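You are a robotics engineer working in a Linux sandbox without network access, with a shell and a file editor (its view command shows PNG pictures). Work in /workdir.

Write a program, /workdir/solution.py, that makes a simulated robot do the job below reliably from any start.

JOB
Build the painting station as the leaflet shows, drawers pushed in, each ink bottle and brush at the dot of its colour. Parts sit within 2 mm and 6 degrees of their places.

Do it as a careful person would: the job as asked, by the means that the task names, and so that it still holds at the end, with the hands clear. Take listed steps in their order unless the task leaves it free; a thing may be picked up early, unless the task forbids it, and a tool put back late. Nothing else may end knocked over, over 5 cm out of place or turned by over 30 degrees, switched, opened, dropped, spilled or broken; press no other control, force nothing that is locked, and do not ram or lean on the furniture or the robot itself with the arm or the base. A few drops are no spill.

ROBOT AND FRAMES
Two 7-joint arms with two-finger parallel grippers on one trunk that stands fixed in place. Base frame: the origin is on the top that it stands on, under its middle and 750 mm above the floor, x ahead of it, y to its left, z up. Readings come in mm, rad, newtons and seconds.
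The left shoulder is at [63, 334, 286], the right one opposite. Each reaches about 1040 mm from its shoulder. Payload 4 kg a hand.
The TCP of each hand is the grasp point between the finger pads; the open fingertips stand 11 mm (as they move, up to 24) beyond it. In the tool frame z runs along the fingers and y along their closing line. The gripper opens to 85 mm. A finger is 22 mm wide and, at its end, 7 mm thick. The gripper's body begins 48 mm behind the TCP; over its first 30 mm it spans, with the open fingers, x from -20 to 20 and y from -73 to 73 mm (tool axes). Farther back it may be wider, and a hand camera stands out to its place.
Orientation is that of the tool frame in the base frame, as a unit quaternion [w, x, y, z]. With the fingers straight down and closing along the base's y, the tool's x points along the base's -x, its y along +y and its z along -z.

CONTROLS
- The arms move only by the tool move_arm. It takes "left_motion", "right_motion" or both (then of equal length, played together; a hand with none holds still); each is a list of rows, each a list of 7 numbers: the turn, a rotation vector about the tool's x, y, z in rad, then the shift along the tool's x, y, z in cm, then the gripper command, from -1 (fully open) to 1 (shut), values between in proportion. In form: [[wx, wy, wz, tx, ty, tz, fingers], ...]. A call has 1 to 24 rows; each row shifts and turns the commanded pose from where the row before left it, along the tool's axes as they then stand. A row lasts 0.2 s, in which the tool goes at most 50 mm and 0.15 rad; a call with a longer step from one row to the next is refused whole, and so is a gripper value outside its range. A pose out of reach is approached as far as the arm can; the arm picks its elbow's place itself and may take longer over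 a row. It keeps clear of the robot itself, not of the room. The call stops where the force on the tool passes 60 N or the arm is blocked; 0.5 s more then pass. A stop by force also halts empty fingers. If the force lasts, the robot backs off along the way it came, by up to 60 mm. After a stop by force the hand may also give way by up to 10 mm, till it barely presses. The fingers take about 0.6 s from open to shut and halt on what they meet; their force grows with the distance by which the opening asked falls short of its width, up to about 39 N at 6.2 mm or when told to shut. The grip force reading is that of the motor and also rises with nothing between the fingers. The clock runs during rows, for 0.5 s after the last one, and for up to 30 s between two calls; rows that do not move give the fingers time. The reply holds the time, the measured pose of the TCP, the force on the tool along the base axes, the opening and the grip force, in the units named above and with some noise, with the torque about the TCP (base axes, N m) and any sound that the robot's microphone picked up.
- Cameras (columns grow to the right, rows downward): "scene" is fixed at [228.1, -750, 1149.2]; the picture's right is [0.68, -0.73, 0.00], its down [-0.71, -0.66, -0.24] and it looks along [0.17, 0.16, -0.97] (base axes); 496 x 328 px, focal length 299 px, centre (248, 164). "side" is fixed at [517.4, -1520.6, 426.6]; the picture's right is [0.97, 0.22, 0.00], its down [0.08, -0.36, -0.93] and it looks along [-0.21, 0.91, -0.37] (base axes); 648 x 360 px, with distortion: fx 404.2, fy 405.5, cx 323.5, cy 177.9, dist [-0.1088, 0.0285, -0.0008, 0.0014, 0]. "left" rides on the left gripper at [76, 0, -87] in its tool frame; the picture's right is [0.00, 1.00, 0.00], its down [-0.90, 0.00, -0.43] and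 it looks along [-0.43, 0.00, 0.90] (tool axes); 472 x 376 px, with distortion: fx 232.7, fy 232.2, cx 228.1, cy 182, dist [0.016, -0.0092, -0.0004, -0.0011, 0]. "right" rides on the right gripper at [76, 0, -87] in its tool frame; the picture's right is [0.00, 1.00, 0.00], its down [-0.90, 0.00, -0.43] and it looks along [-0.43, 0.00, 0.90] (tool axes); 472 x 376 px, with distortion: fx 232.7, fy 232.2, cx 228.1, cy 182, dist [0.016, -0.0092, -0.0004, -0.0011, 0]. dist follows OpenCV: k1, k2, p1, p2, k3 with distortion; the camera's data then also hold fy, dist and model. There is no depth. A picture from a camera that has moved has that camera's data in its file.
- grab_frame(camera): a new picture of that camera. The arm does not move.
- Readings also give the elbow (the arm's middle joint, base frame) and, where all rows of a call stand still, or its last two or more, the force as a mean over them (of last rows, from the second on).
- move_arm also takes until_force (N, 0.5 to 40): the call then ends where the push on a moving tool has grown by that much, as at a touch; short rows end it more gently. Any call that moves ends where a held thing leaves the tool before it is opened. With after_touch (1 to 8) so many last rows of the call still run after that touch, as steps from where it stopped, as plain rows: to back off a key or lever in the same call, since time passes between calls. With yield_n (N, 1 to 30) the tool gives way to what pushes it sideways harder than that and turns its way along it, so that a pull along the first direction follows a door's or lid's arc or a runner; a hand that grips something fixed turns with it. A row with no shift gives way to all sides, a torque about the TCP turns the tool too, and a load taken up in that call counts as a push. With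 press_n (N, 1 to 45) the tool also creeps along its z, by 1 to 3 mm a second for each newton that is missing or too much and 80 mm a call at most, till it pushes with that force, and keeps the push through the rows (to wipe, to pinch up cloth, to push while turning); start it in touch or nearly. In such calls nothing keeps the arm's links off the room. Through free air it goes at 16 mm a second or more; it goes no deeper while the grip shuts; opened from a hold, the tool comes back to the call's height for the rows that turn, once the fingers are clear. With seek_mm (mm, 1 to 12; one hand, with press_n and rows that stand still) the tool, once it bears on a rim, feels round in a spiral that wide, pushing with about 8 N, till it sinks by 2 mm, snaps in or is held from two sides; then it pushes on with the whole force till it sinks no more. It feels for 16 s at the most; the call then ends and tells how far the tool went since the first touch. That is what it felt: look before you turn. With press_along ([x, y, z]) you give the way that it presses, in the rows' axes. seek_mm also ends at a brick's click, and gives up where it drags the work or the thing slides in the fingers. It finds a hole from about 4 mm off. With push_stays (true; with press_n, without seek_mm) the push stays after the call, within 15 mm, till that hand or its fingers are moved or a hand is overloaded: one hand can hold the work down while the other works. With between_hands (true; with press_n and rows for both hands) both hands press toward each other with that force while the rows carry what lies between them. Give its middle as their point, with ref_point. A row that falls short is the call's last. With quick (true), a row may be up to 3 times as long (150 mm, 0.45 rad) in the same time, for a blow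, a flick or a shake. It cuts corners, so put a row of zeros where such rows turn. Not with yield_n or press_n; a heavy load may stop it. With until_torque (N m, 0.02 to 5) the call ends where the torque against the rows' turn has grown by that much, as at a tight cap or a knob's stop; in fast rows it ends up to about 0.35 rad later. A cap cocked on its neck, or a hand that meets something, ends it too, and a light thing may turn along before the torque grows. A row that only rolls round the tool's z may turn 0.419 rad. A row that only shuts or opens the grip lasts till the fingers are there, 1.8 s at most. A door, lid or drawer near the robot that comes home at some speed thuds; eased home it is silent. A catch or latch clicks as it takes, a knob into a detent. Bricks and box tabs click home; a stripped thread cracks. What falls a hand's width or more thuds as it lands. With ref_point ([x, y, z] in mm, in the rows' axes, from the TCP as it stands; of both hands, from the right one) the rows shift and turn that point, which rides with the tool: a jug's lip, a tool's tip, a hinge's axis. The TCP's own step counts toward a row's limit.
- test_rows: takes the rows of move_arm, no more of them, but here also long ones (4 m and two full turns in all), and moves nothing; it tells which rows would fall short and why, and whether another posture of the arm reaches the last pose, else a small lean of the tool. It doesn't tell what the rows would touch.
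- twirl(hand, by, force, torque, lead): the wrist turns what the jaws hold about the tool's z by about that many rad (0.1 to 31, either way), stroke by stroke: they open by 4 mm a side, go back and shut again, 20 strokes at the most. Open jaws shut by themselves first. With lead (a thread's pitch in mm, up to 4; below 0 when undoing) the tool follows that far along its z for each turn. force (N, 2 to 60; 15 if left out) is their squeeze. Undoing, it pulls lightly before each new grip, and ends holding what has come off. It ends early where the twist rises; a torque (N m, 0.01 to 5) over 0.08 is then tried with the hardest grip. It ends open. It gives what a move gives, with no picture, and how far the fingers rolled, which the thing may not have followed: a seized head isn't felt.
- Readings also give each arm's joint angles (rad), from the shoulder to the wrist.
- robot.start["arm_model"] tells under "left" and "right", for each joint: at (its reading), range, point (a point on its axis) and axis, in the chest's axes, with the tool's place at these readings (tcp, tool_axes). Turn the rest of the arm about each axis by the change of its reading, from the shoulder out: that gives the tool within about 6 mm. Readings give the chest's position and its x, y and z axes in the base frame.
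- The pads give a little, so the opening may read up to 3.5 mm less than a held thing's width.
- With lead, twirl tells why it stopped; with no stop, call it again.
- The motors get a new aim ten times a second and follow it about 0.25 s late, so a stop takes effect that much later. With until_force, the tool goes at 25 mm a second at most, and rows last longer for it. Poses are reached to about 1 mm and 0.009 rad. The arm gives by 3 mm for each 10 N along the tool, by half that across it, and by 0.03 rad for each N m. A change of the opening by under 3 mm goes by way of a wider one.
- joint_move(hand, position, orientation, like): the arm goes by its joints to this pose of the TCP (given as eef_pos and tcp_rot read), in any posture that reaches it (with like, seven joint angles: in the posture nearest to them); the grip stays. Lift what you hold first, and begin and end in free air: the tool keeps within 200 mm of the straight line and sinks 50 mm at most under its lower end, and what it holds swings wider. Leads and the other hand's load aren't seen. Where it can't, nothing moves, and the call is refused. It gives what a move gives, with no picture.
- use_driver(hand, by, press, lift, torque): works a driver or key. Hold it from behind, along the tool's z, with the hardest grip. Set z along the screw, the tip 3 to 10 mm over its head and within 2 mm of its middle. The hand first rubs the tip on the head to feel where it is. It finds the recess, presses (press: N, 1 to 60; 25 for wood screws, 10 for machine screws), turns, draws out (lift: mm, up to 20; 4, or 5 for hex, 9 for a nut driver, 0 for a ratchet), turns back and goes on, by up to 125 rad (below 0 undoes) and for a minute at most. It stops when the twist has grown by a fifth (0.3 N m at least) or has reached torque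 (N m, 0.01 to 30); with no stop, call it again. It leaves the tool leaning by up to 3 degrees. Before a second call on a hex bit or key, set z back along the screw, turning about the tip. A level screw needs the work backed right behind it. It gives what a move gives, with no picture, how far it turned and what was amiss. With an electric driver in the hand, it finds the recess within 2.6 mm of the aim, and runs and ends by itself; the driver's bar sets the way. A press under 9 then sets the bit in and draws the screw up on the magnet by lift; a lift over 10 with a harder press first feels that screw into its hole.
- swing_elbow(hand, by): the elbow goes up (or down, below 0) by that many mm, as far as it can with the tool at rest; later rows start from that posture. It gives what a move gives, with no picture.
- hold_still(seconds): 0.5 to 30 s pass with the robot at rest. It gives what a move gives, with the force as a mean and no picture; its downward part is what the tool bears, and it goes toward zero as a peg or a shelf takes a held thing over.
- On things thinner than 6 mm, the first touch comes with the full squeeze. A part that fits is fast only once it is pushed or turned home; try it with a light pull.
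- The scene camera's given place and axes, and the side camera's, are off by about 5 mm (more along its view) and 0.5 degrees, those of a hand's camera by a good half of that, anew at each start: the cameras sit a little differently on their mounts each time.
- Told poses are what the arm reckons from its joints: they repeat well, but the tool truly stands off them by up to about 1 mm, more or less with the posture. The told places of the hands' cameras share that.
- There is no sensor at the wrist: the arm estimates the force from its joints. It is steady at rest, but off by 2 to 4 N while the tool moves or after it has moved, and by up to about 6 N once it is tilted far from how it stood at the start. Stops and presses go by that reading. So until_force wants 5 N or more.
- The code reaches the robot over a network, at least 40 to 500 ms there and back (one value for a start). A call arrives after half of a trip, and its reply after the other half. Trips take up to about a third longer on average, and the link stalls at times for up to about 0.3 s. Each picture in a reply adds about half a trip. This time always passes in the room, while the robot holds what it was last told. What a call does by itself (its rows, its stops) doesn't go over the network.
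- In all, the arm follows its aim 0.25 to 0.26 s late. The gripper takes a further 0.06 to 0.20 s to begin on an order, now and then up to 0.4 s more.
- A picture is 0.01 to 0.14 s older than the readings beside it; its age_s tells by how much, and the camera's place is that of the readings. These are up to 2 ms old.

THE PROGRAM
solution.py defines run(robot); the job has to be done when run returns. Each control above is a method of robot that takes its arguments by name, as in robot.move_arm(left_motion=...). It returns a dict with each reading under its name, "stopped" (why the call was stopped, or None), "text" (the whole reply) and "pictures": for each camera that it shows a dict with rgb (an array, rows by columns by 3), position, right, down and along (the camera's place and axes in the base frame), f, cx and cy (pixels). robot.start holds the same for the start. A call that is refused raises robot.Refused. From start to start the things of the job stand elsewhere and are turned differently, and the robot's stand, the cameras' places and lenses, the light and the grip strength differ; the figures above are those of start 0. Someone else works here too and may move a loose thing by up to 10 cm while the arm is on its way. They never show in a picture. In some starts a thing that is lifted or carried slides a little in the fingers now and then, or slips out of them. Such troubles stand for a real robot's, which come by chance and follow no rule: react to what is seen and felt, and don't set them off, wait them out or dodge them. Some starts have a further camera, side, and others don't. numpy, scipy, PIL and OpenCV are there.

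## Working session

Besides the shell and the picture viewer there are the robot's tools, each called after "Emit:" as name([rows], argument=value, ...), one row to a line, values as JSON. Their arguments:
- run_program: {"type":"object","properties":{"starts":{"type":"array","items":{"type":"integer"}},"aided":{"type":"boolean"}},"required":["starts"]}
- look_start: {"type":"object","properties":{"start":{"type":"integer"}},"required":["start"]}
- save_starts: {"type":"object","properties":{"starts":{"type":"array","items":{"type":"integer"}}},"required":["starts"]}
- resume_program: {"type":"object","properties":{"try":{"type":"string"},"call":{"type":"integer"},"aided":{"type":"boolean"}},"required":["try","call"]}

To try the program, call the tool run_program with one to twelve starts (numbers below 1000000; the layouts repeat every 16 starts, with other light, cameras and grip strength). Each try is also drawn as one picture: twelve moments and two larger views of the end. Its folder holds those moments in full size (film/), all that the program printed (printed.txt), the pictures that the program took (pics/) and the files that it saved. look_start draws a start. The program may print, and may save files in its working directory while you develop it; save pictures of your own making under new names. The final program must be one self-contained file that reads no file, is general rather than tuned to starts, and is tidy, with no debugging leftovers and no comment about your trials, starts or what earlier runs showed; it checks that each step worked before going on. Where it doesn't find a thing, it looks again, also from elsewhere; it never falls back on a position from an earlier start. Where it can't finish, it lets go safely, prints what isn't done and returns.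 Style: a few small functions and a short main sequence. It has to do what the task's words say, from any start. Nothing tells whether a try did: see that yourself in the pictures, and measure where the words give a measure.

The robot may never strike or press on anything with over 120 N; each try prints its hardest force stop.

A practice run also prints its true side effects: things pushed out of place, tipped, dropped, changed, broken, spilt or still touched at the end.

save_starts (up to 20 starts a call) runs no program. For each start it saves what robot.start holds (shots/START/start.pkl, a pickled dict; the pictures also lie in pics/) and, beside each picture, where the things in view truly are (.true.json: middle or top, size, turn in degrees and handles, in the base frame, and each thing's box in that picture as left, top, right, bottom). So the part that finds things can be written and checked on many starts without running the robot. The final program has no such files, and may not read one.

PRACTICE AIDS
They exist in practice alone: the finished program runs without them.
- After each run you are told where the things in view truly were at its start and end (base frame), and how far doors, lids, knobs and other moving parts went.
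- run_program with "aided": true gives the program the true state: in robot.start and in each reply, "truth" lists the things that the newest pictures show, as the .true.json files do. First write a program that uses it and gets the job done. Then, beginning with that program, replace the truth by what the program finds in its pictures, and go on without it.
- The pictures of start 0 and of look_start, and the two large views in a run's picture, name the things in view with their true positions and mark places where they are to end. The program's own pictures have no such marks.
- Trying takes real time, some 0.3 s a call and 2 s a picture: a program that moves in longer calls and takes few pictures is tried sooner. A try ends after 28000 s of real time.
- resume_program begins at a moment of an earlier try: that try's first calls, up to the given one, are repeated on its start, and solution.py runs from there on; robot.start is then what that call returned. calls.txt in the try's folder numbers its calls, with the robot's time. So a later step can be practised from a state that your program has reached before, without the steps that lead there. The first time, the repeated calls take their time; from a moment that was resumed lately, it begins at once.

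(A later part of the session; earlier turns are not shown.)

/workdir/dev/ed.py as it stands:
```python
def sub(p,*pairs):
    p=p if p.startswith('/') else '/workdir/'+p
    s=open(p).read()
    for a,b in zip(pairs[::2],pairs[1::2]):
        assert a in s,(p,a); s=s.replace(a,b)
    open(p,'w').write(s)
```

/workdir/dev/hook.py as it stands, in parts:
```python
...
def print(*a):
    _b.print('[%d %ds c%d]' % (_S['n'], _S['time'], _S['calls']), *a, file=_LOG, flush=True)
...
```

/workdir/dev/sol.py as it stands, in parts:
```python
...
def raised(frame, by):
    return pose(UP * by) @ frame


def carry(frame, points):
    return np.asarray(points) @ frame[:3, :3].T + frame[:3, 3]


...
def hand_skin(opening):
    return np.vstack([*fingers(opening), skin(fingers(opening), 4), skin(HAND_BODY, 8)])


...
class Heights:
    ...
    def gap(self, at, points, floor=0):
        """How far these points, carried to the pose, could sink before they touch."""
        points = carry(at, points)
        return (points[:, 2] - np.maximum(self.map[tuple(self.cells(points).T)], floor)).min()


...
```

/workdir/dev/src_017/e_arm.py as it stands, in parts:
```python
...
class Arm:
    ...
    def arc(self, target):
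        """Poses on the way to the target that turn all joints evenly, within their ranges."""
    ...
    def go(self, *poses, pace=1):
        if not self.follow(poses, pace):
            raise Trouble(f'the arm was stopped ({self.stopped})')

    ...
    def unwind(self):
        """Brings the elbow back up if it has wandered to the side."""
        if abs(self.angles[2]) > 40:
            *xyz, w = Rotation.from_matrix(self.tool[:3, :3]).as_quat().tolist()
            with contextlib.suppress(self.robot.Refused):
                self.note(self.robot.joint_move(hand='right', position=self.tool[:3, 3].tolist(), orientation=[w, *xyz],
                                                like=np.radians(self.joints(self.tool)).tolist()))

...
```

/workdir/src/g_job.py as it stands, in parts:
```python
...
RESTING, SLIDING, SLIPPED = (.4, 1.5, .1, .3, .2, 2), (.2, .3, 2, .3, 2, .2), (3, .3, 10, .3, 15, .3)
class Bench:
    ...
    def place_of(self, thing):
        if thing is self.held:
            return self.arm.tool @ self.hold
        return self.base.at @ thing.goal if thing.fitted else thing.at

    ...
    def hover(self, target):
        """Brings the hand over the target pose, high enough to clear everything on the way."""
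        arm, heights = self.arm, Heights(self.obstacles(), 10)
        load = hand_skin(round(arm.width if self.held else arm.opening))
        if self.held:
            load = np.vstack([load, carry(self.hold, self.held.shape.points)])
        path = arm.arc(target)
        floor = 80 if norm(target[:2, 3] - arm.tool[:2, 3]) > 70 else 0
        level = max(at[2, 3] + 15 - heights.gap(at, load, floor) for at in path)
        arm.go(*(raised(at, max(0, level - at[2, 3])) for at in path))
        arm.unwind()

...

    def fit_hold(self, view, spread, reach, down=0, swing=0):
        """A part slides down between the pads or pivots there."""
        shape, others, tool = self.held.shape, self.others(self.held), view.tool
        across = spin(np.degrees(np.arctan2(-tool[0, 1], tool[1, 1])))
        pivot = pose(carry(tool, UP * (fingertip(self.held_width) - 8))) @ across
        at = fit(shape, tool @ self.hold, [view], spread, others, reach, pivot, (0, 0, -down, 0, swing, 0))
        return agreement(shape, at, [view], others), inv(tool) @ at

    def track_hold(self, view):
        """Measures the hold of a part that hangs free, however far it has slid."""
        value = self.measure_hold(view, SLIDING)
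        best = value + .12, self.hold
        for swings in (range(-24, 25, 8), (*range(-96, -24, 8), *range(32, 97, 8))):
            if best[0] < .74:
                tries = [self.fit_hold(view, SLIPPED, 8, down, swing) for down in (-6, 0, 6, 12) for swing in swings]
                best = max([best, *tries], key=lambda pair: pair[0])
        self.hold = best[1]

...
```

```bash
cd /workdir && cat dev/hook.py dev/mk.py dev/lg.py dev/h.py; ls; ls runs | tail -20
```

```text
# ================= dev hook
import pickle as _p, time as _t, sys as _s, traceback as _tb, builtins as _b, os as _os
np.set_printoptions(precision=2, suppress=True, linewidth=200)
_S = dict(n=0, bench=None, calls=0, time=0, truth=None, last=None)
_LOG = open('log.txt', 'w')
def print(*a):
    _b.print('[%d %ds c%d]' % (_S['n'], _S['time'], _S['calls']), *a, file=_LOG, flush=True)
class _Robot:
    def __init__(s, r): s.r, s.start, s.Refused = r, r.start, r.Refused
    def __getattr__(s, name):
        def call(**k):
            o = getattr(s.r, name)(**k); _S['calls'] += 1; _S['time'] = o.get('time', _S['time']); _S['truth'] = o.get('truth', _S['truth'])
            if name != 'grab_frame':
                _S['last'] = {a: b for a, b in o.items() if a != 'pictures'}
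                if name != 'move_arm': print('     ', name, np.degrees(o['right_joint angles']).round())
                if o.get('stopped') and 'until_force' not in k and 'seek_mm' not in k: print('      stopped:', o['stopped'])
                for l in o['text'].split('\n'):
                    if any(w in l.lower() for w in ('sound', 'heard', 'short', 'thud', 'click')): print('      text:', l[:150])
            return o
        return call
def _state(b):
    return dict(at=[t.at for t in b.things], fitted=[t.fitted for t in b.things], held=None if b.held is None else b.things.index(b.held), hold=b.hold, held_width=b.held_width,
                mat=None if b.mat is None else (b.mat[0].corners.max(0), b.mat[1]), told=b.arm.camera.told, mount=b.arm.camera.mount, green=b.arm.camera.mat,
                width=b.arm.width, opening=b.arm.opening, shoulder=b.arm.shoulder, calls=_S['calls'], angles=b.arm.angles)
_look = Arm.look
def _logged_look(self):
    v = _look(self); f = _s._getframe(1)
    tag = f.f_code.co_name + ('<' + f.f_back.f_code.co_name)
    _p.dump(dict(picture=v.picture, state=_state(_S['bench']), tag=tag, truth=_S['truth'], last=_S['last']), open('v%03d.pkl' % _S['n'], 'wb')); _S['n'] += 1
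    return v
Arm.look = _logged_look
_init = Bench.__init__
def _logged_init(self, robot): _init(self, robot); _S['bench'] = self
Bench.__init__ = _logged_init
_plan = Builder.plan
def _logged_plan(self, part, *a):
    m = _plan(self, part, *a)
    if m.target is not None and _s._getframe(1).f_locals.get('value', 0) > .5: print('   plan', part.name, part.at[:3, 3].round(1), 'score %.2f cost %.1f tilt %.0f/%.0f' % (_s._getframe(1).f_locals['value'], m.cost, angle(m.tool[:3, 2], -UP), angle((m.target @ inv(m.hold))[:3, 2], -UP)))
    return m
Builder.plan = _logged_plan
_mh = Bench.measure_hold
def _logged_mh(self, view, *a, **k):
    h = self.hold; r = _mh(self, view, *a, **k); d = self.hold @ inv(h); d[:3, 3] = self.hold[:3, 3] - h[:3, 3]
    print('   hold', d[:3, 3].round(2), turn_of(d).round(1), 'agree %.2f' % agreement(self.held.shape, view.tool @ self.hold, [view], self.others(self.held))); return r
Bench.measure_hold = _logged_mh
_mg = Bench.measure_goal
def _logged_mg(self, part, view):
    g0 = self.base.at @ part.goal; g = _mg(self, part, view); d = inv(g0) @ g
    print('   goal', d[:3, 3].round(2), turn_of(d).round(1), 'agree %.2f' % agreement(BASE, self.base.at, [view], self.others(self.base))); return g
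Bench.measure_goal = _logged_mg
def _wrap(cls, name, before=None, after=None):
    f = getattr(cls, name)
    def g(self, *a, **k):
        if before: before(self, *a, **k)
        r = f(self, *a, **k)
        if after: r2 = after(self, r, *a, **k); r = r if r2 is None else r2
        return r
    setattr(cls, name, g)
_wrap(Builder, 'fit_part', lambda s, p: p.fitted or print(p.name))
_wrap(Builder, 'inspect', lambda s: print('inspect'))
_wrap(Builder, 'put_away', lambda s: print('   put: away'))
def _th(s, v): _S['h'] = s.hold
def _th2(s, r, v):
    d = s.hold @ inv(_S['h'])
    if rows_between(_S['h'], s.hold) > .6: print('   slid:', (carry(d, [0, 0, 12]) - [0, 0, 12]).round(1), turn_of(d).round(1), 'agree %.2f' % agreement(s.held.shape, v.tool @ s.hold, [v], s.others(s.held)))
_wrap(Bench, 'track_hold', _th, _th2)
_wrap(Builder, 'is_home', after=lambda s, r, t: print('   seat', (inv(t) @ s.place_of(s.held))[:3, 3].round(2), turn_of(inv(t) @ s.place_of(s.held)).round(1), bool(s.arm.stopped)))
_wrap(Arm, 'feel_in', after=lambda s, r: print('   feel:', s.stopped, '|', [l for l in _S['last']['text'].split('\n') if not l.startswith(('left_', 'right_', 'time', 'chest'))]))
def _sits(s, r, p, v):
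    off = inv(s.base.at @ p.goal) @ p.at
    print('   sits', (carry(off, p.shape.middle) - p.shape.middle).round(2), turn_of(off).round(1), round(agreement(p.shape, p.at, [v], s.others(p)), 2), r)
_wrap(Bench, 'sits', after=_sits)
_wrap(Bench, 'search', lambda s, t, near: print('   search:', t.name), lambda s, r, t, near: print('   found:', t.at[:3, 3].round(), t.at[:3, 2].round(2)))
_wrap(Bench, 'search_base', lambda s: print('   search: base'))
_wrap(Builder, 'set_down', lambda s, at: print('   relay'))
_rng, _biased = np.random.default_rng(1), set()
def _bias(s, r, p, offset, heights):
    if BIAS and p.shape is not DRAWER and id(p) not in _biased:
        _biased.add(id(p)); return r @ spin(_rng.uniform(0, 360)) @ pose((BIAS, 0, 0)) @ pose(turn=(0, 0, 0)) if p.shape.round else pose((*(BIAS * unit(_rng.normal(size=2))), 0)) @ r
_wrap(Builder, 'line_up', after=lambda s, r, p, o, h: _bias(s, r, p, o, h) if not p.shape.round else (lambda t: None if t is None else pose(t[:3, 3] - r[:3, 3]) @ r)(_bias(s, r, p, o, h)))
BIAS = 0
DROP = 0
_dropped = set()
_lu = Builder.line_up
def _drop_lu(s, p, offset, heights):
    if DROP and id(p) not in _dropped:
        _dropped.add(id(p)); rng = np.random.default_rng(int(abs(s.base.at[0, 3]) * 1000) + len(_dropped))
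        if rng.random() < DROP:
            a = s.arm; go = a.go; f = rng.uniform(.15, .75)
            def cut(*poses, **k):
                poses = poses[:max(1, int(len(poses) * f))]; go(*poses); a.opening = min(85, a.width + 25); a.follow([a.tool @ pose((rng.normal() * 15, rng.normal() * 15, 0), rng.normal(size=3) * 4)] * 2); a.opening = 0; a.follow([a.tool] * 4); a.go = go
                print('   DROP:', p.name, a.tool[:3, 3].round()); raise Trouble('dropped')
            a.go = cut
    return _lu(s, p, offset, heights)
Builder.line_up = _drop_lu
_run = run
def run(robot):
    t0 = _t.time()
    try: _run(_Robot(robot))
    except Exception: print(_tb.format_exc()); _b.print(_tb.format_exc()[-90:])
    print('end, real', round(_t.time() - t0), 'cpu', round(_t.process_time()))
import glob,sys
src=''.join(open(f).read() for f in sorted(glob.glob('/workdir/src/?_*.py')))
if 'final' not in sys.argv: src+=open('/workdir/dev/hook.py').read()
for a in sys.argv[1:]:
    if '=' in a: src+=a+'\n'
compile(src,'s','exec'); open('/workdir/solution.py','w').write(src); print(len(src.splitlines()),'lines')
# lg.py run [brief] : compact log
import sys,re,glob
for run in sorted(glob.glob('/workdir/runs/%s*'%sys.argv[1])):
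    out=''; brief='brief' in sys.argv
    for l in open(run+'/log.txt'):
        m=re.match(r'\[(\d+) (\d+)s c(\d+)\] +(.*)',l)
        if not m: out+='\n'+l.rstrip()[:150]; continue
        n,t,c,r=m.groups(); w=r.split()[0]; N=[float(x) for x in re.findall(r'-?\d+\.?\d*',r)]; f=lambda v:','.join(('%.1f'%x).replace('0.0','0').replace('-0,','0,') for x in v)
        if w in('hold_still',): continue
        if w=='joint_move': out+='' if brief else ' JM'
        elif w=='relay': out+=' R'
        elif w=='feel:': out+=' F' if brief else ' F<'+r[6:260]+'>'
        elif w=='plan': out+=f' P{N[-4]*100:.0f} z{N[-5]:.0f} t{N[-2]:.0f}/{N[-1]:.0f}' if not brief or N[-4]<.65 else ''
        elif w=='hold': out+=f' h({f(N[:3])};{f(N[4:5])}){N[6]*100:.0f}' if (not brief and (max(map(abs,N[:5]))>.45)) or N[6]<.55 or max(map(abs,N[:5]))>2.5 else '' if brief else f' h{N[6]*100:.0f}'
        elif w=='goal': out+=f' g({f(N[:3])}){N[6]*100:.0f}' if max(map(abs,N[:3]))>(1.8 if brief else .7) or N[6]<.7 else ''
        elif w=='seat': out+=f' S({f(N[:3])})'+('!' if 'True' in r else '') if not brief or max(map(abs,N[:3]))>1.8 else ''
        elif w=='push': out+=f' U({f(N[:3])})'+('!' if 'True' in r else '') if not brief or 'True' in r else ''
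        elif w=='sits': out+=f' V({f(N[:3])}){N[6]*100:.0f}' if not brief or N[6]<.6 or max(map(abs,N[:3]))>1.3 else ''
        elif ':' in r or w=='end,': out+=f' <{n} {t}s {r[:90]}>'
        else: out+=('; ' if brief else '\n')+f'{n} {r[:3]}'
    print('==',run[14:],out)
import sys, glob, pickle, types, time, os
import numpy as np, cv2
sys.path.insert(0,'/workdir')
from tools import mont
np.set_printoptions(precision=2,suppress=True,linewidth=170)
def build():
    src=''.join(open(f).read() for f in sorted(glob.glob('/workdir/src/?_*.py')))
    t='/workdir/dev/sol%d.tmp'%os.getpid(); open(t,'w').write(src); os.replace(t,'/workdir/dev/sol.py')
build()
sys.path.insert(0,'/workdir/dev')
from sol import *
import sol
RUNS=sorted(glob.glob('/workdir/runs/012_start*'))+['/workdir/runs/010_start98','/workdir/runs/010_start100','/workdir/runs/011_start96']
def tool_of(o):
    q=o['right_tcp_rot']; return pose(o['right_eef_pos'],Rotation.from_quat([*q[1:],q[0]]).as_rotvec(degrees=True))
def rd(run,i): return pickle.load(open(f'{run}/o{i:03d}.pkl','rb'))
def loadrun(run,ids):
    os_=[rd(run,i) for i in ids]
    st=pickle.load(open('/workdir/shots/1/start.pkl','rb'))
    cam=Camera(tool_of(os_[0]['last']),os_[0]['pictures']['right']) if 'last' in os_[0] else Camera(tool_of(st),st['pictures']['right'])
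    return cam,[View(cam,o['pictures']['right'],o['last']['right_width'] if 'last' in o else 85) for o in os_]
def draw(view,items,s=3,box=None,others=()):
    im=np.ascontiguousarray(np.asarray(view.picture['rgb'])[...,::-1]); im=(255*(im/255)**.75).astype(np.uint8)
    im=cv2.resize(im,None,fx=s,fy=s,interpolation=cv2.INTER_CUBIC)
    m=cv2.resize(view.free,None,fx=s,fy=s,interpolation=cv2.INTER_NEAREST); im[cv2.Canny((m*255).astype(np.uint8),50,100)>0]=(255,128,0)
    for shape,at in items:
        e=Edges(view,shape,at,[o for o in list(items)+list(others) if o[1] is not at],2); px=view.project(carry(at,e.points)); ok=(abs(e.misses(at))<.8)&(e.weights>.1)
        for p,k in zip(px,ok): cv2.circle(im,tuple(int(v) for v in (((p+.5)*s-.5)*16).round()),14 if s>2 else 8,(255,255,255) if k else (0,0,255),-1,16,4)
    if box is not None:
        c=view.project(np.array(box[0],float)); r=box[1]; im=cv2.getRectSubPix(im,(2*r*s,2*r*s),tuple(float(v) for v in (c+.5)*s))
    return im
KIND={'station base':BASE,'station upright':UPRIGHT,'bottle deck':DECK,'little drawer':DRAWER,'rail post':POST,'brush rail':RAIL,'water pot':POT}
for k in INKS: KIND[k+' ink bottle']=bottle_shape(k)
KIND['red mop brush']=brush_shape('red')
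def tpose(t):
    s=KIND[t['name']]; return pose(t['centre'])@spin(t['yaw'])@pose(-s.middle)
class _R: start=pickle.load(open('/workdir/shots/0/start.pkl','rb'))
def rundir(r): return sorted(glob.glob('/workdir/runs/%s*'%r))[-1]
def restore(r,n):
    """-> bench, view, record"""
    d=pickle.load(open(f'{rundir(r)}/v{n:03d}.pkl','rb')); s=d['state']; b=Builder(_R); b.held_width=s.get('held_width',s['width']); cam=b.arm.camera
    cam.told,cam.mount,cam.mat=s['told'],s['mount'],s['green']
    for t,at,f in zip(b.things,s['at'],s['fitted']): t.at,t.fitted=at,f
    b.held=None if s['held'] is None else b.things[s['held']]; b.hold=s['hold']
    if s['mat']: b.mat=(holder_shape(s['mat'][0][0]*2,s['mat'][0][1]*2,9,9),s['mat'][1])
    b.arm.width,b.arm.opening,b.arm.angles=s['width'],s['opening'],s['angles']
    v=View(cam,d['picture'],s['width']); b.arm.tool=v.tool
    return b,v,d
def label(im,t): cv2.putText(im,t,(4,14),0,.5,(0,255,255),1,16); return im
dev
pics
runs
shots
solution.py
src
start0
tools.py
v
017_start18
017_start19
017_start20
017_start22
017_start23
017_start24
017_start26
017_start27
017_start28
017_start29
017_start30
017_start31
018_start34
018_start35
018_start38
018_start39
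018_start40
018_start42
018_start45
018_start47
```

```bash
cd /workdir && cat > /tmp/e1.py <<'EOF'
from ed import sub
sub('src/g_job.py', '''    def fit_hold(self, view, spread, reach, down=0, swing=0):
        """A part slides down between the pads or pivots there."""''', '''    def fit_hold(self, view, spread, reach, side=0, down=0, swing=0):
        """A part slides between the pads or pivots there."""''')
sub('src/g_job.py', 'pivot, (0, 0, -down, 0, swing, 0))', 'pivot, (side, 0, -down, 0, swing, 0))')
sub('src/g_job.py', '''        for swings in (range(-24, 25, 8), (*range(-96, -24, 8), *range(32, 97, 8))):
            if best[0] < .74:
                tries = [self.fit_hold(view, SLIPPED, 8, down, swing) for down in (-6, 0, 6, 12) for swing in swings]
                best = max([best, *tries], key=lambda pair: pair[0])
''', '''        for sides, swings in (([0], range(-24, 25, 8)), ((-8, 0, 8), (*range(-96, -24, 8), *range(32, 97, 8)))):
            if best[0] < .74:
                guesses = itertools.product(sides, (-6, 0, 6, 12), swings)
                best = max([best, *(self.fit_hold(view, SLIPPED, 8, *guess) for guess in guesses)], key=lambda pair: pair[0])
''')
sub('src/g_job.py', '''        load = hand_skin(round(arm.width if self.held else arm.opening))
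        if self.held:
            load = np.vstack([load, carry(self.hold, self.held.shape.points)])
        path = arm.arc(target)
        floor = 80 if norm(target[:2, 3] - arm.tool[:2, 3]) > 70 else 0
        level = max(at[2, 3] + 15 - heights.gap(at, load, floor) for at in path)
''', '''        load, spare = hand_skin(round(arm.width if self.held else arm.opening)), 15
        if self.held:
            load = np.vstack([load, carry(self.hold, self.held.shape.points)])
            overhang = carry(self.place_of(self.held), self.held.shape.middle) - arm.tool[:3, 3]
            spare += min(2 * norm(overhang[:2]), 35)
        path = arm.arc(target)
        floor = 80 if norm(target[:2, 3] - arm.tool[:2, 3]) > 70 else 0
        level = max(at[2, 3] + spare - heights.gap(at, load, floor) for at in path)
''')
sub('src/e_arm.py', '''        if abs(self.angles[2]) > 40:
''', '''        if abs(self.angles[2]) > 40:
            self.go(raised(self.tool, 30))
''')
EOF
PYTHONPATH=dev python /tmp/e1.py && python dev/mk.py && python - <<'EOF'
import pickle, numpy as np
s=pickle.load(open('/workdir/shots/0/start.pkl','rb'))
print(np.degrees(s['arm_model']['right']['range']).round(1))
EOF
```

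```text
1451 lines
[[-175.  175.]
 [-126.  126.]
 [-175.  175.]
 [   2.  145.]
 [-175.  175.]
 [-117.  117.]
 [-175.  175.]]
```

Emit:
run_program(starts=[52,59,60,62,58,63,42,47], aided=true)

```text
start 52: the program ran to its end; ended at 556 s after 337 calls; force stops 0; side effects: none; picture: runs/019_start52/film.png
truly, at the start (base frame, mm): station base middle [277.0, -580.0, 21.0], turned 91.0 degrees; station upright middle [202.0, -861.0, 40.0], turned 91.0 degrees; station upright middle [201.0, -816.0, 40.0], turned 91.0 degrees; station upright middle [200.0, -771.0, 40.0], turned 91.0 degrees; bottle deck middle [453.0, -586.0, 15.0], turned -98.0 degrees; little drawer middle [304.0, -900.0, 24.0], turned 9.0 degrees; little drawer middle [305.0, -792.0, 24.0], turned 58.0 degrees; rail post middle [269.0, -390.0, 43.0], turned 91.0 degrees; rail post middle [268.0, -330.0, 43.0], turned 91.0 degrees; brush rail middle [457.0, -204.0, 12.0], turned 51.0 degrees; water pot middle [366.0, -244.0, 29.0], turned -132.0 degrees; yellow ink bottle middle [449.0, -751.0, 45.0], turned 115.0 degrees; orange ink bottle middle [389.0, -302.0, 45.0], turned 50.0 degrees; purple ink bottle middle [240.0, -1008.0, 36.0], turned -9.0 degrees; teal ink bottle middle [465.0, -826.0, 45.0], turned -88.0 degrees; red mop brush middle [183.0, -302.0, 94.0], turned 91.0 degrees
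truly, at the end (base frame, mm): station base middle [277.0, -580.0, 21.0], turned 91.0 degrees; station upright middle [264.0, -693.0, 40.0], turned 91.0 degrees; station upright middle [261.0, -576.0, 40.0], turned 91.0 degrees; station upright middle [262.0, -634.0, 40.0], turned 91.0 degrees; bottle deck middle [262.0, -635.0, 62.0], turned 91.0 degrees; little drawer middle [269.0, -605.0, 40.0], turned 91.0 degrees; little drawer middle [269.0, -664.0, 40.0], turned 91.0 degrees; rail post middle [246.0, -466.0, 47.0], turned 21.0 degrees; rail post middle [247.0, -550.0, 47.0], turned -177.0 degrees; brush rail middle [246.0, -509.0, 74.0], turned 90.0 degrees; water pot middle [298.0, -508.0, 39.0], turned 82.0 degrees; yellow ink bottle middle [259.0, -675.0, 96.0], turned 129.0 degrees; orange ink bottle middle [257.0, -652.0, 96.0], turned 44.0 degrees; purple ink bottle middle [258.0, -618.0, 96.0], turned 14.0 degrees; teal ink bottle middle [256.0, -594.0, 96.0], turned -73.0 degrees; red mop brush middle [247.0, -525.0, 99.0], turned 117.0 degrees

start 59: the program ran to its end; ended at 846 s after 368 calls; force stops 0; side effects: none; picture: runs/019_start59/film.png
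truly, at the start (base frame, mm): station base middle [270.0, -597.0, 21.0], turned 89.0 degrees; station upright middle [187.0, -876.0, 40.0], turned 89.0 degrees; station upright middle [187.0, -831.0, 40.0], turned 89.0 degrees; station upright middle [188.0, -786.0, 40.0], turned 89.0 degrees; bottle deck middle [423.0, -694.0, 15.0], turned -105.0 degrees; little drawer middle [259.0, -978.0, 20.0], turned -111.0 degrees; little drawer middle [281.0, -870.0, 24.0], turned -6.0 degrees; rail post middle [267.0, -407.0, 43.0], turned 89.0 degrees; rail post middle [268.0, -347.0, 43.0], turned 89.0 degrees; brush rail middle [229.0, -240.0, 14.0], turned 20.0 degrees; water pot middle [371.0, -435.0, 29.0], turned -31.0 degrees; yellow ink bottle middle [340.0, -771.0, 45.0], turned -2.0 degrees; orange ink bottle middle [352.0, -307.0, 45.0], turned -62.0 degrees; purple ink bottle middle [386.0, -1011.0, 10.0], turned -3.0 degrees; teal ink bottle middle [419.0, -831.0, 45.0], turned 21.0 degrees; red mop brush middle [184.0, -317.0, 94.0], turned 89.0 degrees
truly, at the end (base frame, mm): station base middle [270.0, -597.0, 21.0], turned 89.0 degrees; station upright middle [253.0, -709.0, 40.0], turned 89.0 degrees; station upright middle [254.0, -593.0, 40.0], turned 89.0 degrees; station upright middle [254.0, -651.0, 40.0], turned 89.0 degrees; bottle deck middle [253.0, -652.0, 62.0], turned 89.0 degrees; little drawer middle [260.0, -623.0, 40.0], turned 89.0 degrees; little drawer middle [260.0, -680.0, 40.0], turned 89.0 degrees; rail post middle [242.0, -483.0, 47.0], turned 67.0 degrees; rail post middle [241.0, -567.0, 47.0], turned -173.0 degrees; brush rail middle [241.0, -526.0, 74.0], turned 89.0 degrees; water pot middle [293.0, -526.0, 39.0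], turned -106.0 degrees; yellow ink bottle middle [248.0, -692.0, 96.0], turned 97.0 degrees; orange ink bottle middle [248.0, -668.0, 96.0], turned -45.0 degrees; purple ink bottle middle [249.0, -635.0, 96.0], turned -36.0 degrees; teal ink bottle middle [249.0, -611.0, 96.0], turned 140.0 degrees; red mop brush middle [241.0, -542.0, 99.0], turned -79.0 degrees

start 60: the program ran to its end; ended at 621 s after 365 calls; force stops 0; side effects: none; picture: runs/019_start60/film.png
truly, at the start (base frame, mm): station base middle [292.0, -522.0, 21.0], turned 123.0 degrees; station upright middle [249.0, -821.0, 40.0], turned 90.0 degrees; station upright middle [249.0, -776.0, 40.0], turned 90.0 degrees; station upright middle [249.0, -731.0, 40.0], turned 90.0 degrees; bottle deck middle [501.0, -574.0, 15.0], turned -91.0 degrees; little drawer middle [286.0, -889.0, 24.0], turned -89.0 degrees; little drawer middle [366.0, -736.0, 24.0], turned 90.0 degrees; rail post middle [323.0, -351.0, 43.0], turned 90.0 degrees; rail post middle [323.0, -291.0, 43.0], turned 90.0 degrees; brush rail middle [520.0, -321.0, 14.0], turned 120.0 degrees; water pot middle [484.0, -417.0, 29.0], turned 102.0 degrees; yellow ink bottle middle [510.0, -728.0, 45.0], turned -155.0 degrees; orange ink bottle middle [500.0, -221.0, 45.0], turned -19.0 degrees; purple ink bottle middle [379.0, -883.0, 45.0], turned -42.0 degrees; teal ink bottle middle [379.0, -797.0, 45.0], turned -134.0 degrees; red mop brush middle [238.0, -262.0, 94.0], turned 90.0 degrees
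truly, at the end (base frame, mm): station base middle [292.0, -523.0, 21.0], turned 123.0 degrees; station upright middle [307.0, -576.0, 40.0], turned 123.0 degrees; station upright middle [339.0, -625.0, 40.0], turned 123.0 degrees; station upright middle [276.0, -528.0, 40.0], turned 123.0 degrees; bottle deck middle [308.0, -577.0, 62.0], turned 123.0 degrees; little drawer middle [329.0, -598.0, 40.0], turned 123.0 degrees; little drawer middle [297.0, -549.0, 40.0], turned 123.0 degrees; rail post middle [205.0, -443.0, 47.0], turned 87.0 degrees; rail post middle [250.0, -514.0, 47.0], turned -12.0 degrees; brush rail middle [228.0, -479.0, 74.0], turned 123.0 degrees; water pot middle [272.0, -450.0, 39.0], turned 151.0 degrees; yellow ink bottle middle [325.0, -614.0, 96.0], turned 54.0 degrees; orange ink bottle middle [313.0, -594.0, 96.0], turned 27.0 degrees; purple ink bottle middle [294.0, -565.0, 96.0], turned 154.0 degrees; teal ink bottle middle [281.0, -546.0, 96.0], turned 97.0 degrees; red mop brush middle [237.0, -492.0, 99.0], turned -87.0 degrees

start 62: the program ran to its end; ended at 1613 s after 400 calls; force stops 0; side effects: station ink orange on the floor; picture: runs/019_start62/film.png
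truly, at the start (base frame, mm): station base middle [303.0, -583.0, 21.0], turned 43.0 degrees; station upright middle [239.0, -862.0, 40.0], turned 89.0 degrees; station upright middle [240.0, -817.0, 40.0], turned 89.0 degrees; station upright middle [241.0, -772.0, 40.0], turned 89.0 degrees; bottle deck middle [485.0, -633.0, 15.0], turned -105.0 degrees; little drawer middle [336.0, -905.0, 24.0], turned 68.0 degrees; little drawer middle [350.0, -813.0, 24.0], turned -147.0 degrees; rail post middle [325.0, -394.0, 43.0], turned 89.0 degrees; rail post middle [326.0, -334.0, 43.0], turned 89.0 degrees; brush rail middle [294.0, -236.0, 14.0], turned 148.0 degrees; water pot middle [434.0, -334.0, 29.0], turned 88.0 degrees; yellow ink bottle middle [449.0, -747.0, 45.0], turned 119.0 degrees; orange ink bottle middle [496.0, -277.0, 45.0], turned 147.0 degrees; purple ink bottle middle [482.0, -987.0, 10.0], turned -2.0 degrees; teal ink bottle middle [449.0, -837.0, 45.0], turned 139.0 degrees; red mop brush middle [242.0, -303.0, 94.0], turned 89.0 degrees
truly, at the end (base frame, mm): station base middle [303.0, -583.0, 21.0], turned 43.0 degrees; station upright middle [295.0, -568.0, 40.0], turned 43.0 degrees; station upright middle [211.0, -648.0, 40.0], turned 43.0 degrees; station upright middle [253.0, -608.0, 40.0], turned 43.0 degrees; bottle deck middle [253.0, -608.0, 62.0], turned 43.0 degrees; little drawer middle [236.0, -633.0, 40.0], turned 43.0 degrees; little drawer middle [279.0, -594.0, 40.0], turned 43.0 degrees; rail post middle [366.0, -483.0, 47.0], turned 160.0 degrees; rail post middle [305.0, -541.0, 47.0], turned 134.0 degrees; brush rail middle [335.0, -512.0, 74.0], turned 43.0 degrees; water pot middle [371.0, -549.0, 39.0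], turned 119.0 degrees; yellow ink bottle middle [156.0, -709.0, 10.0], turned -31.0 degrees; orange ink bottle middle [939.0, -700.0, -740.0], turned 102.0 degrees; purple ink bottle middle [144.0, -606.0, 10.0], turned -17.0 degrees; teal ink bottle middle [165.0, -475.0, 10.0], turned -34.0 degrees; red mop brush middle [242.0, -303.0, 94.0], turned 89.0 degrees

start 58: the program ran to its end; ended at 629 s after 337 calls; force stops 0; side effects: none; picture: runs/019_start58/film.png
truly, at the start (base frame, mm): station base middle [314.0, -607.0, 21.0], turned -92.0 degrees; station upright middle [246.0, -918.0, 40.0], turned 90.0 degrees; station upright middle [246.0, -873.0, 40.0], turned 90.0 degrees; station upright middle [246.0, -828.0, 40.0], turned 90.0 degrees; bottle deck middle [466.0, -664.0, 15.0], turned 152.0 degrees; little drawer middle [409.0, -917.0, 24.0], turned -158.0 degrees; little drawer middle [324.0, -835.0, 24.0], turned -171.0 degrees; rail post middle [322.0, -448.0, 43.0], turned 90.0 degrees; rail post middle [322.0, -388.0, 43.0], turned 90.0 degrees; brush rail middle [297.0, -264.0, 12.0], turned 38.0 degrees; water pot middle [433.0, -433.0, 29.0], turned 92.0 degrees; yellow ink bottle middle [433.0, -812.0, 45.0], turned -175.0 degrees; orange ink bottle middle [435.0, -362.0, 45.0], turned 62.0 degrees; purple ink bottle middle [427.0, -1100.0, 36.0], turned 18.0 degrees; teal ink bottle middle [489.0, -857.0, 45.0], turned 55.0 degrees; red mop brush middle [238.0, -359.0, 94.0], turned 90.0 degrees
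truly, at the end (base frame, mm): station base middle [314.0, -608.0, 21.0], turned -92.0 degrees; station upright middle [334.0, -496.0, 40.0], turned -92.0 degrees; station upright middle [330.0, -612.0, 40.0], turned 88.0 degrees; station upright middle [332.0, -554.0, 40.0], turned 88.0 degrees; bottle deck middle [332.0, -555.0, 62.0], turned -92.0 degrees; little drawer middle [324.0, -583.0, 40.0], turned -92.0 degrees; little drawer middle [326.0, -526.0, 40.0], turned -92.0 degrees; rail post middle [343.0, -639.0, 47.0], turned -29.0 degrees; rail post middle [340.0, -723.0, 47.0], turned -125.0 degrees; brush rail middle [342.0, -681.0, 74.0], turned -92.0 degrees; water pot middle [290.0, -679.0, 39.0], turned 109.0 degrees; yellow ink bottle middle [339.0, -514.0, 96.0], turned -137.0 degrees; orange ink bottle middle [338.0, -539.0, 96.0], turned -85.0 degrees; purple ink bottle middle [337.0, -572.0, 96.0], turned 152.0 degrees; teal ink bottle middle [336.0, -597.0, 96.0], turned 34.0 degrees; red mop brush middle [342.0, -665.0, 99.0], turned -106.0 degrees

start 63: the program ran to its end; ended at 582 s after 345 calls; force stops 0; side effects: none; picture: runs/019_start63/film.png
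truly, at the start (base frame, mm): station base middle [325.0, -550.0, 21.0], turned 90.0 degrees; station upright middle [245.0, -830.0, 40.0], turned 90.0 degrees; station upright middle [245.0, -785.0, 40.0], turned 90.0 degrees; station upright middle [245.0, -740.0, 40.0], turned 90.0 degrees; bottle deck middle [505.0, -540.0, 15.0], turned 88.0 degrees; little drawer middle [387.0, -891.0, 24.0], turned -82.0 degrees; little drawer middle [418.0, -685.0, 24.0], turned -3.0 degrees; rail post middle [320.0, -360.0, 43.0], turned 90.0 degrees; rail post middle [320.0, -300.0, 43.0], turned 90.0 degrees; brush rail middle [445.0, -385.0, 14.0], turned 174.0 degrees; water pot middle [219.0, -500.0, 29.0], turned 123.0 degrees; yellow ink bottle middle [488.0, -657.0, 45.0], turned -20.0 degrees; orange ink bottle middle [534.0, -271.0, 45.0], turned 153.0 degrees; purple ink bottle middle [515.0, -879.0, 45.0], turned -111.0 degrees; teal ink bottle middle [452.0, -818.0, 45.0], turned 125.0 degrees; red mop brush middle [235.0, -271.0, 94.0], turned 90.0 degrees
truly, at the end (base frame, mm): station base middle [325.0, -550.0, 21.0], turned 90.0 degrees; station upright middle [309.0, -662.0, 40.0], turned 90.0 degrees; station upright middle [309.0, -546.0, 40.0], turned 90.0 degrees; station upright middle [309.0, -604.0, 40.0], turned 90.0 degrees; bottle deck middle [309.0, -604.0, 62.0], turned 90.0 degrees; little drawer middle [316.0, -634.0, 40.0], turned 90.0 degrees; little drawer middle [316.0, -575.0, 40.0], turned 90.0 degrees; rail post middle [295.0, -436.0, 47.0], turned -10.0 degrees; rail post middle [295.0, -520.0, 47.0], turned 157.0 degrees; brush rail middle [295.0, -478.0, 74.0], turned 90.0 degrees; water pot middle [347.0, -478.0, 39.0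], turned 152.0 degrees; yellow ink bottle middle [304.0, -646.0, 96.0], turned -92.0 degrees; orange ink bottle middle [304.0, -622.0, 96.0], turned -97.0 degrees; purple ink bottle middle [304.0, -587.0, 96.0], turned -105.0 degrees; teal ink bottle middle [304.0, -563.0, 96.0], turned 161.0 degrees; red mop brush middle [295.0, -494.0, 99.0], turned 41.0 degrees

start 42: the program ran to its end; ended at 682 s after 357 calls; force stops 0; side effects: none; picture: runs/019_start42/film.png
truly, at the start (base frame, mm): station base middle [314.0, -608.0, 21.0], turned -92.0 degrees; station upright middle [245.0, -918.0, 40.0], turned 90.0 degrees; station upright middle [246.0, -873.0, 40.0], turned 90.0 degrees; station upright middle [246.0, -828.0, 40.0], turned 90.0 degrees; bottle deck middle [466.0, -664.0, 15.0], turned 152.0 degrees; little drawer middle [409.0, -917.0, 24.0], turned -158.0 degrees; little drawer middle [324.0, -835.0, 24.0], turned -171.0 degrees; rail post middle [322.0, -449.0, 43.0], turned 90.0 degrees; rail post middle [322.0, -389.0, 43.0], turned 90.0 degrees; brush rail middle [297.0, -264.0, 12.0], turned 38.0 degrees; water pot middle [433.0, -433.0, 29.0], turned 91.0 degrees; yellow ink bottle middle [433.0, -812.0, 45.0], turned -175.0 degrees; orange ink bottle middle [435.0, -362.0, 45.0], turned 62.0 degrees; purple ink bottle middle [427.0, -1100.0, 36.0], turned 18.0 degrees; teal ink bottle middle [489.0, -857.0, 45.0], turned 55.0 degrees; red mop brush middle [237.0, -359.0, 94.0], turned 90.0 degrees
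truly, at the end (base frame, mm): station base middle [314.0, -608.0, 21.0], turned -92.0 degrees; station upright middle [334.0, -497.0, 40.0], turned 88.0 degrees; station upright middle [330.0, -613.0, 40.0], turned -92.0 degrees; station upright middle [332.0, -555.0, 40.0], turned 88.0 degrees; bottle deck middle [332.0, -555.0, 62.0], turned -92.0 degrees; little drawer middle [324.0, -584.0, 40.0], turned -92.0 degrees; little drawer middle [326.0, -526.0, 40.0], turned -92.0 degrees; rail post middle [340.0, -723.0, 47.0], turned -49.0 degrees; rail post middle [342.0, -639.0, 47.0], turned -47.0 degrees; brush rail middle [341.0, -681.0, 74.0], turned -92.0 degrees; water pot middle [289.0, -679.0, 39.0], turned -35.0 degrees; yellow ink bottle middle [338.0, -515.0, 96.0], turned 178.0 degrees; orange ink bottle middle [337.0, -539.0, 96.0], turned 104.0 degrees; purple ink bottle middle [337.0, -573.0, 96.0], turned 153.0 degrees; teal ink bottle middle [336.0, -596.0, 96.0], turned -15.0 degrees; red mop brush middle [343.0, -665.0, 99.0], turned 58.0 degrees

start 47: the program ran to its end; ended at 654 s after 126 calls; force stops 0; side effects: none; picture: runs/019_start47/film.png
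truly, at the start (base frame, mm): station base middle [325.0, -550.0, 21.0], turned 90.0 degrees; station upright middle [245.0, -830.0, 40.0], turned 90.0 degrees; station upright middle [245.0, -785.0, 40.0], turned 90.0 degrees; station upright middle [245.0, -740.0, 40.0], turned 90.0 degrees; bottle deck middle [505.0, -540.0, 15.0], turned 88.0 degrees; little drawer middle [386.0, -891.0, 24.0], turned -82.0 degrees; little drawer middle [417.0, -686.0, 24.0], turned -3.0 degrees; rail post middle [320.0, -360.0, 43.0], turned 90.0 degrees; rail post middle [320.0, -300.0, 43.0], turned 90.0 degrees; brush rail middle [445.0, -385.0, 14.0], turned 174.0 degrees; water pot middle [219.0, -500.0, 29.0], turned 123.0 degrees; yellow ink bottle middle [488.0, -657.0, 45.0], turned -20.0 degrees; orange ink bottle middle [534.0, -271.0, 45.0], turned 153.0 degrees; purple ink bottle middle [515.0, -879.0, 45.0], turned -111.0 degrees; teal ink bottle middle [452.0, -818.0, 45.0], turned 125.0 degrees; red mop brush middle [235.0, -271.0, 94.0], turned 90.0 degrees
truly, at the end (base frame, mm): station base middle [325.0, -550.0, 21.0], turned 90.0 degrees; station upright middle [245.0, -830.0, 40.0], turned 90.0 degrees; station upright middle [309.0, -619.0, 52.0], turned -105.0 degrees; station upright middle [309.0, -662.0, 40.0], turned 90.0 degrees; bottle deck middle [505.0, -540.0, 15.0], turned 88.0 degrees; little drawer middle [386.0, -891.0, 24.0], turned -82.0 degrees; little drawer middle [417.0, -686.0, 24.0], turned -3.0 degrees; rail post middle [320.0, -360.0, 43.0], turned 90.0 degrees; rail post middle [320.0, -300.0, 43.0], turned 90.0 degrees; brush rail middle [445.0, -385.0, 14.0], turned 174.0 degrees; water pot middle [219.0, -500.0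, 29.0], turned 123.0 degrees; yellow ink bottle middle [488.0, -657.0, 45.0], turned -20.0 degrees; orange ink bottle middle [534.0, -271.0, 45.0], turned 153.0 degrees; purple ink bottle middle [515.0, -879.0, 45.0], turned -111.0 degrees; teal ink bottle middle [452.0, -818.0, 45.0], turned 125.0 degrees; red mop brush middle [235.0, -271.0, 94.0], turned 90.0 degrees
```

```bash
cd /workdir && python dev/lg.py 019 brief | cut -c1-3500
```

```text
== 019_start42 ; 12 upr; 18 upr; 24 upr; 30 dec; 36 dra R; 44 dra; 49 pos h(0.2,0.1,2.6;-0.3)77 h(-0.2,-0.1,0;-0.3)54; 55 pos; 61 rai; 67 wat; 73 yel; 79 ora; 85 pur; 91 tea <93 554s stopped: stopped in row 1 (right hand): the held thing left the tool; the commanded pose i> <93 554s teal bottle: the arm was stopped (stopped in row 1 (right hand): the held thing left the t> <93 558s search: teal bottle> <95 564s found: [ 490. -856.    9.] [-0. -0.  1.]>; 101 red; 107 blu S(2.4,-1.0,0.1)!; 113 ins V(1.3,-0.2,0.1)80 V(-1.5,0.6,-0)25 <114 665s search: blue brush> <116 672s found: [ 344. -697.   17.] [-0.04  0.01  1.  ]> g(1.1,-0.7,0)64 V(-0.9,1.7,-0)65 <117 681s end, real 967 cpu 84>
== 019_start47 ; 12 upr; 18 upr <20 108s stopped: stopped in row 2 (right hand): the held thing left the tool; the commanded pose i> <20 108s upright: the arm was stopped (stopped in row 2 (right hand): the held thing left the tool;> <20 111s search: upright> <22 117s found: [ 309. -620.   70.] [-0. -0. -1.]> <23 131s upright: no grip reaches it> <24 164s upright: no grip reaches it> <25 198s upright: no grip reaches it> <26 232s upright: no grip reaches it> <27 264s upright: no grip reaches it> <28 296s upright: no grip reaches it> <29 329s upright: no grip reaches it> <30 365s upright: no grip reaches it> <31 402s upright: no grip reaches it> <32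 440s upright: no grip reaches it> <33 479s upright: no grip reaches it> <34 520s upright: no grip reaches it> <35 559s upright: no grip reaches it> <36 598s upright: no grip reaches it> <37 637s upright: no grip reaches it> <37 651s Stopped: the upright could not be fitted.> <37 654s Not done: upright, upright, deck, drawer, drawer, post, post, rail, water pot, yellow bott> <37 654s end, real 1172 cpu 513>
== 019_start52 ; 12 upr; 18 upr; 24 upr; 30 dec; 36 dra <38 171s drawer: it is not in the fingers> <38 174s search: drawer> <40 180s found: [ 387. -799.    9.] [ 0. -0.  1.]> R; 48 dra; 53 pos; 59 pos; 65 rai; 71 wat; 77 yel; 83 ora P64 z9 t8/8; 89 pur; 95 tea; 101 red S(3.4,0.4,0.5)!; 107 blu S(2.0,-0,0.4)! S(2.6,-1.1,0.5)!; 113 ins <114 555s end, real 782 cpu 72>
== 019_start58 ; 12 upr; 18 upr; 24 upr; 30 dec; 36 dra R V(-0.6,0.3,0)55; 44 dra; 49 pos h(0.1,-0.6,-1.5;0.3)30; 55 pos; 61 rai; 67 wat; 73 yel g(0.5,0.3,-0)67 g(0.3,0.3,-0.4)67; 79 ora P56 z9 t0/1; 85 pur; 91 tea; 97 red S(2.2,-1.7,1.1); 103 blu; 109 ins V(1.8,-0.6,-0.1)82 V(1.5,-0.4,-0.1)84 V(1.6,-0.8,-0.1)79 V(1.5,-0.8,0.1)82 V(0.9,-1.4,0)86 <110 628s end, real 894 cpu 82>
== 019_start59 ; 12 upr; 18 upr; 24 upr; 30 dec <32 174s put: away> R; 39 dra; 44 dra R; 52 pos; 58 pos; 64 rai R; 73 wat S(-0.7,-0.8,2.3)! S(-0.6,0.5,2.5)!; 79 yel; 85 ora; 91 pur <93 623s put: away> R h(-2.3,-0.2,0.6;-4.2)60 V(-1.6,0.5,-0.1)88; 100 tea; 106 red h(2.7,-0.1,-1.3;1.9)81 S(-2.8,-0.5,0)!; 112 blu S(-0.3,-2.0,1.1)!; 118 ins <119 845s end, real 1355 cpu 253>
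== 019_start60 ; 12 upr; 18 upr <20 116s stopped: stopped in row 4 (right hand): the held thing left the tool; the commanded pose i> <20 116s upright: the arm was stopped (stopped in row 4 (right hand): the held thing left the tool;> <20 120s search: upright> <22 126s found: [ 249. -821.   13.] [0. 0. 1.]>; 28 upr; 34 dec <36 188s stopped: stopped in row 2 (right hand): the held thing left the tool; the commanded pose i> <36 188s deck: the arm was stopped (stopped in row 2 (right hand): the held thing left the tool; th> <36 191s search: deck> <38 198s found: [ 500. -574.    9.] [0. 0. 1.]>; 44 dra; 49 dra R; 57 pos S(-0.2,-0.6,11.2)! F; 63 pos; 69 rai h(0.9,-0,3.5;1.1)87; 75 wat; 81 yel g(-0.3,0.6,0.4)69; 87 ora; 93 pur; 99 tea; 105 red; 111 blu h(-3.6,0.1,-0.2;-1.9)87; 117 ins <118 620s end, real 907 cpu 86>
== 019_start62 ; 12 upr h(3.1,0.2,0;5.8)58; 18 upr; 24 upr; 30 dec <32 152s stopped: stopped in row 11 (right hand): the held thing left the tool; the commanded pose > <32 152s deck: the arm was stopped (stopped in row 11 (right hand): the held thing left the tool; t> <32 155s search: deck> <34 164s found: [ 450. -638.    9.] [ 0. -0.  1.]> <36 182s stopped: stopped in row 7 (right hand): the held thing left the tool; the commanded pose i> <36 182s deck: the arm was stopped (stopped in row 7 (right hand): the held thing left the tool; th> <36 185s search: deck> <38 190s found: [ 451. -638.    9.] [ 0. -0.  1.]>; 44 dra; 49 dra R V(-0.1,0.3,0)59; 57 pos; 63 pos; 69 rai; 75 wat; 81 yel; 87 ora g(-0,-0.1,-0.2)64 g(-0.6,-0.1,0.1)66; 93 pur R P62 z16 t47/45 S(-0.5,1.4,8.3)! F S(3.5,-0.5,0.4)!; 102 tea h(-1.1,-0,-0.1;0.1)29 <104 651s stopped: stopped in row 4 (right hand): the held thing left the tool; the commanded pose i> <104 651s text: heard: thud> <104 651s teal bottle: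 the arm was stopped (stopped in row 4 (right hand): the held thing left the t> <104 654s text: heard: thud, thud, thud> <104 654s search: teal bottle> <106 658s found: [ 147. -504.   10.] [ 0.54  0.84 -0.  ]> <107 690s teal bottle: no grip reaches it> <108 753s teal bottle: no grip reaches it> <109 817s teal bottle: no grip reaches it> <110 880s teal bottle: no grip reaches it> <111 943s teal bottle: no grip reaches it> <112 1007s teal bottle: no grip reaches it> <113 1070s teal bottle: no grip reaches it> <114 1133s teal bottle: no grip reaches it> <115 1197s teal bottle: no grip reaches it> <116 1260s teal bottle: no grip reaches it> <117 1324s teal bottle: no grip reaches it> <118 1387s teal bottle: no grip reaches it> <119 1450s teal bottle: no grip reaches it> <120 1514s teal bottle: no grip reaches it> <121 1577s teal bottle: no grip reaches it> <121 1609s Stopped: the teal bottle could not be fitted.> <121 1613s Not done: teal bottle, red brush, blue brush> <121 1613s end, real 6158 cpu 4511>
== 019_start63 ; 12 upr; 18 upr h(2.4,-0,1.3;4.4)65 <21 124s slid: [-0.1  0.   1.4] [ 0.1  4.4 -0.1] agree 0.65> <21 124s upright: it has shifted in the fingers> <22 138s slid: [0.6 0.  3.5] [ 0.1 -4.9 -0.1] agree 0.84> <22 138s upright: it has shifted in the fingers>; 26 upr h(3.4,0.2,0.3;6.2)59; 32 dec; 38 dra <40 234s put: away> R; 46 dra; 51 pos h(-0.2,-0.1,-1.1;-0.4)30; 57 pos; 63 rai; 69 wat; 75 yel g(-0,2.0,0.1)87; 81 ora; 87 pur; 93 tea; 99 red S(2.3,-0.5,0.1) h(-2.9,-0.1,1.4;-2.0)82 S(4.1,-0.3,0.2) V(-0.1,-2.1,-0)84; 105 blu; 111 ins <112 581s end, real 900 cpu 106>
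```

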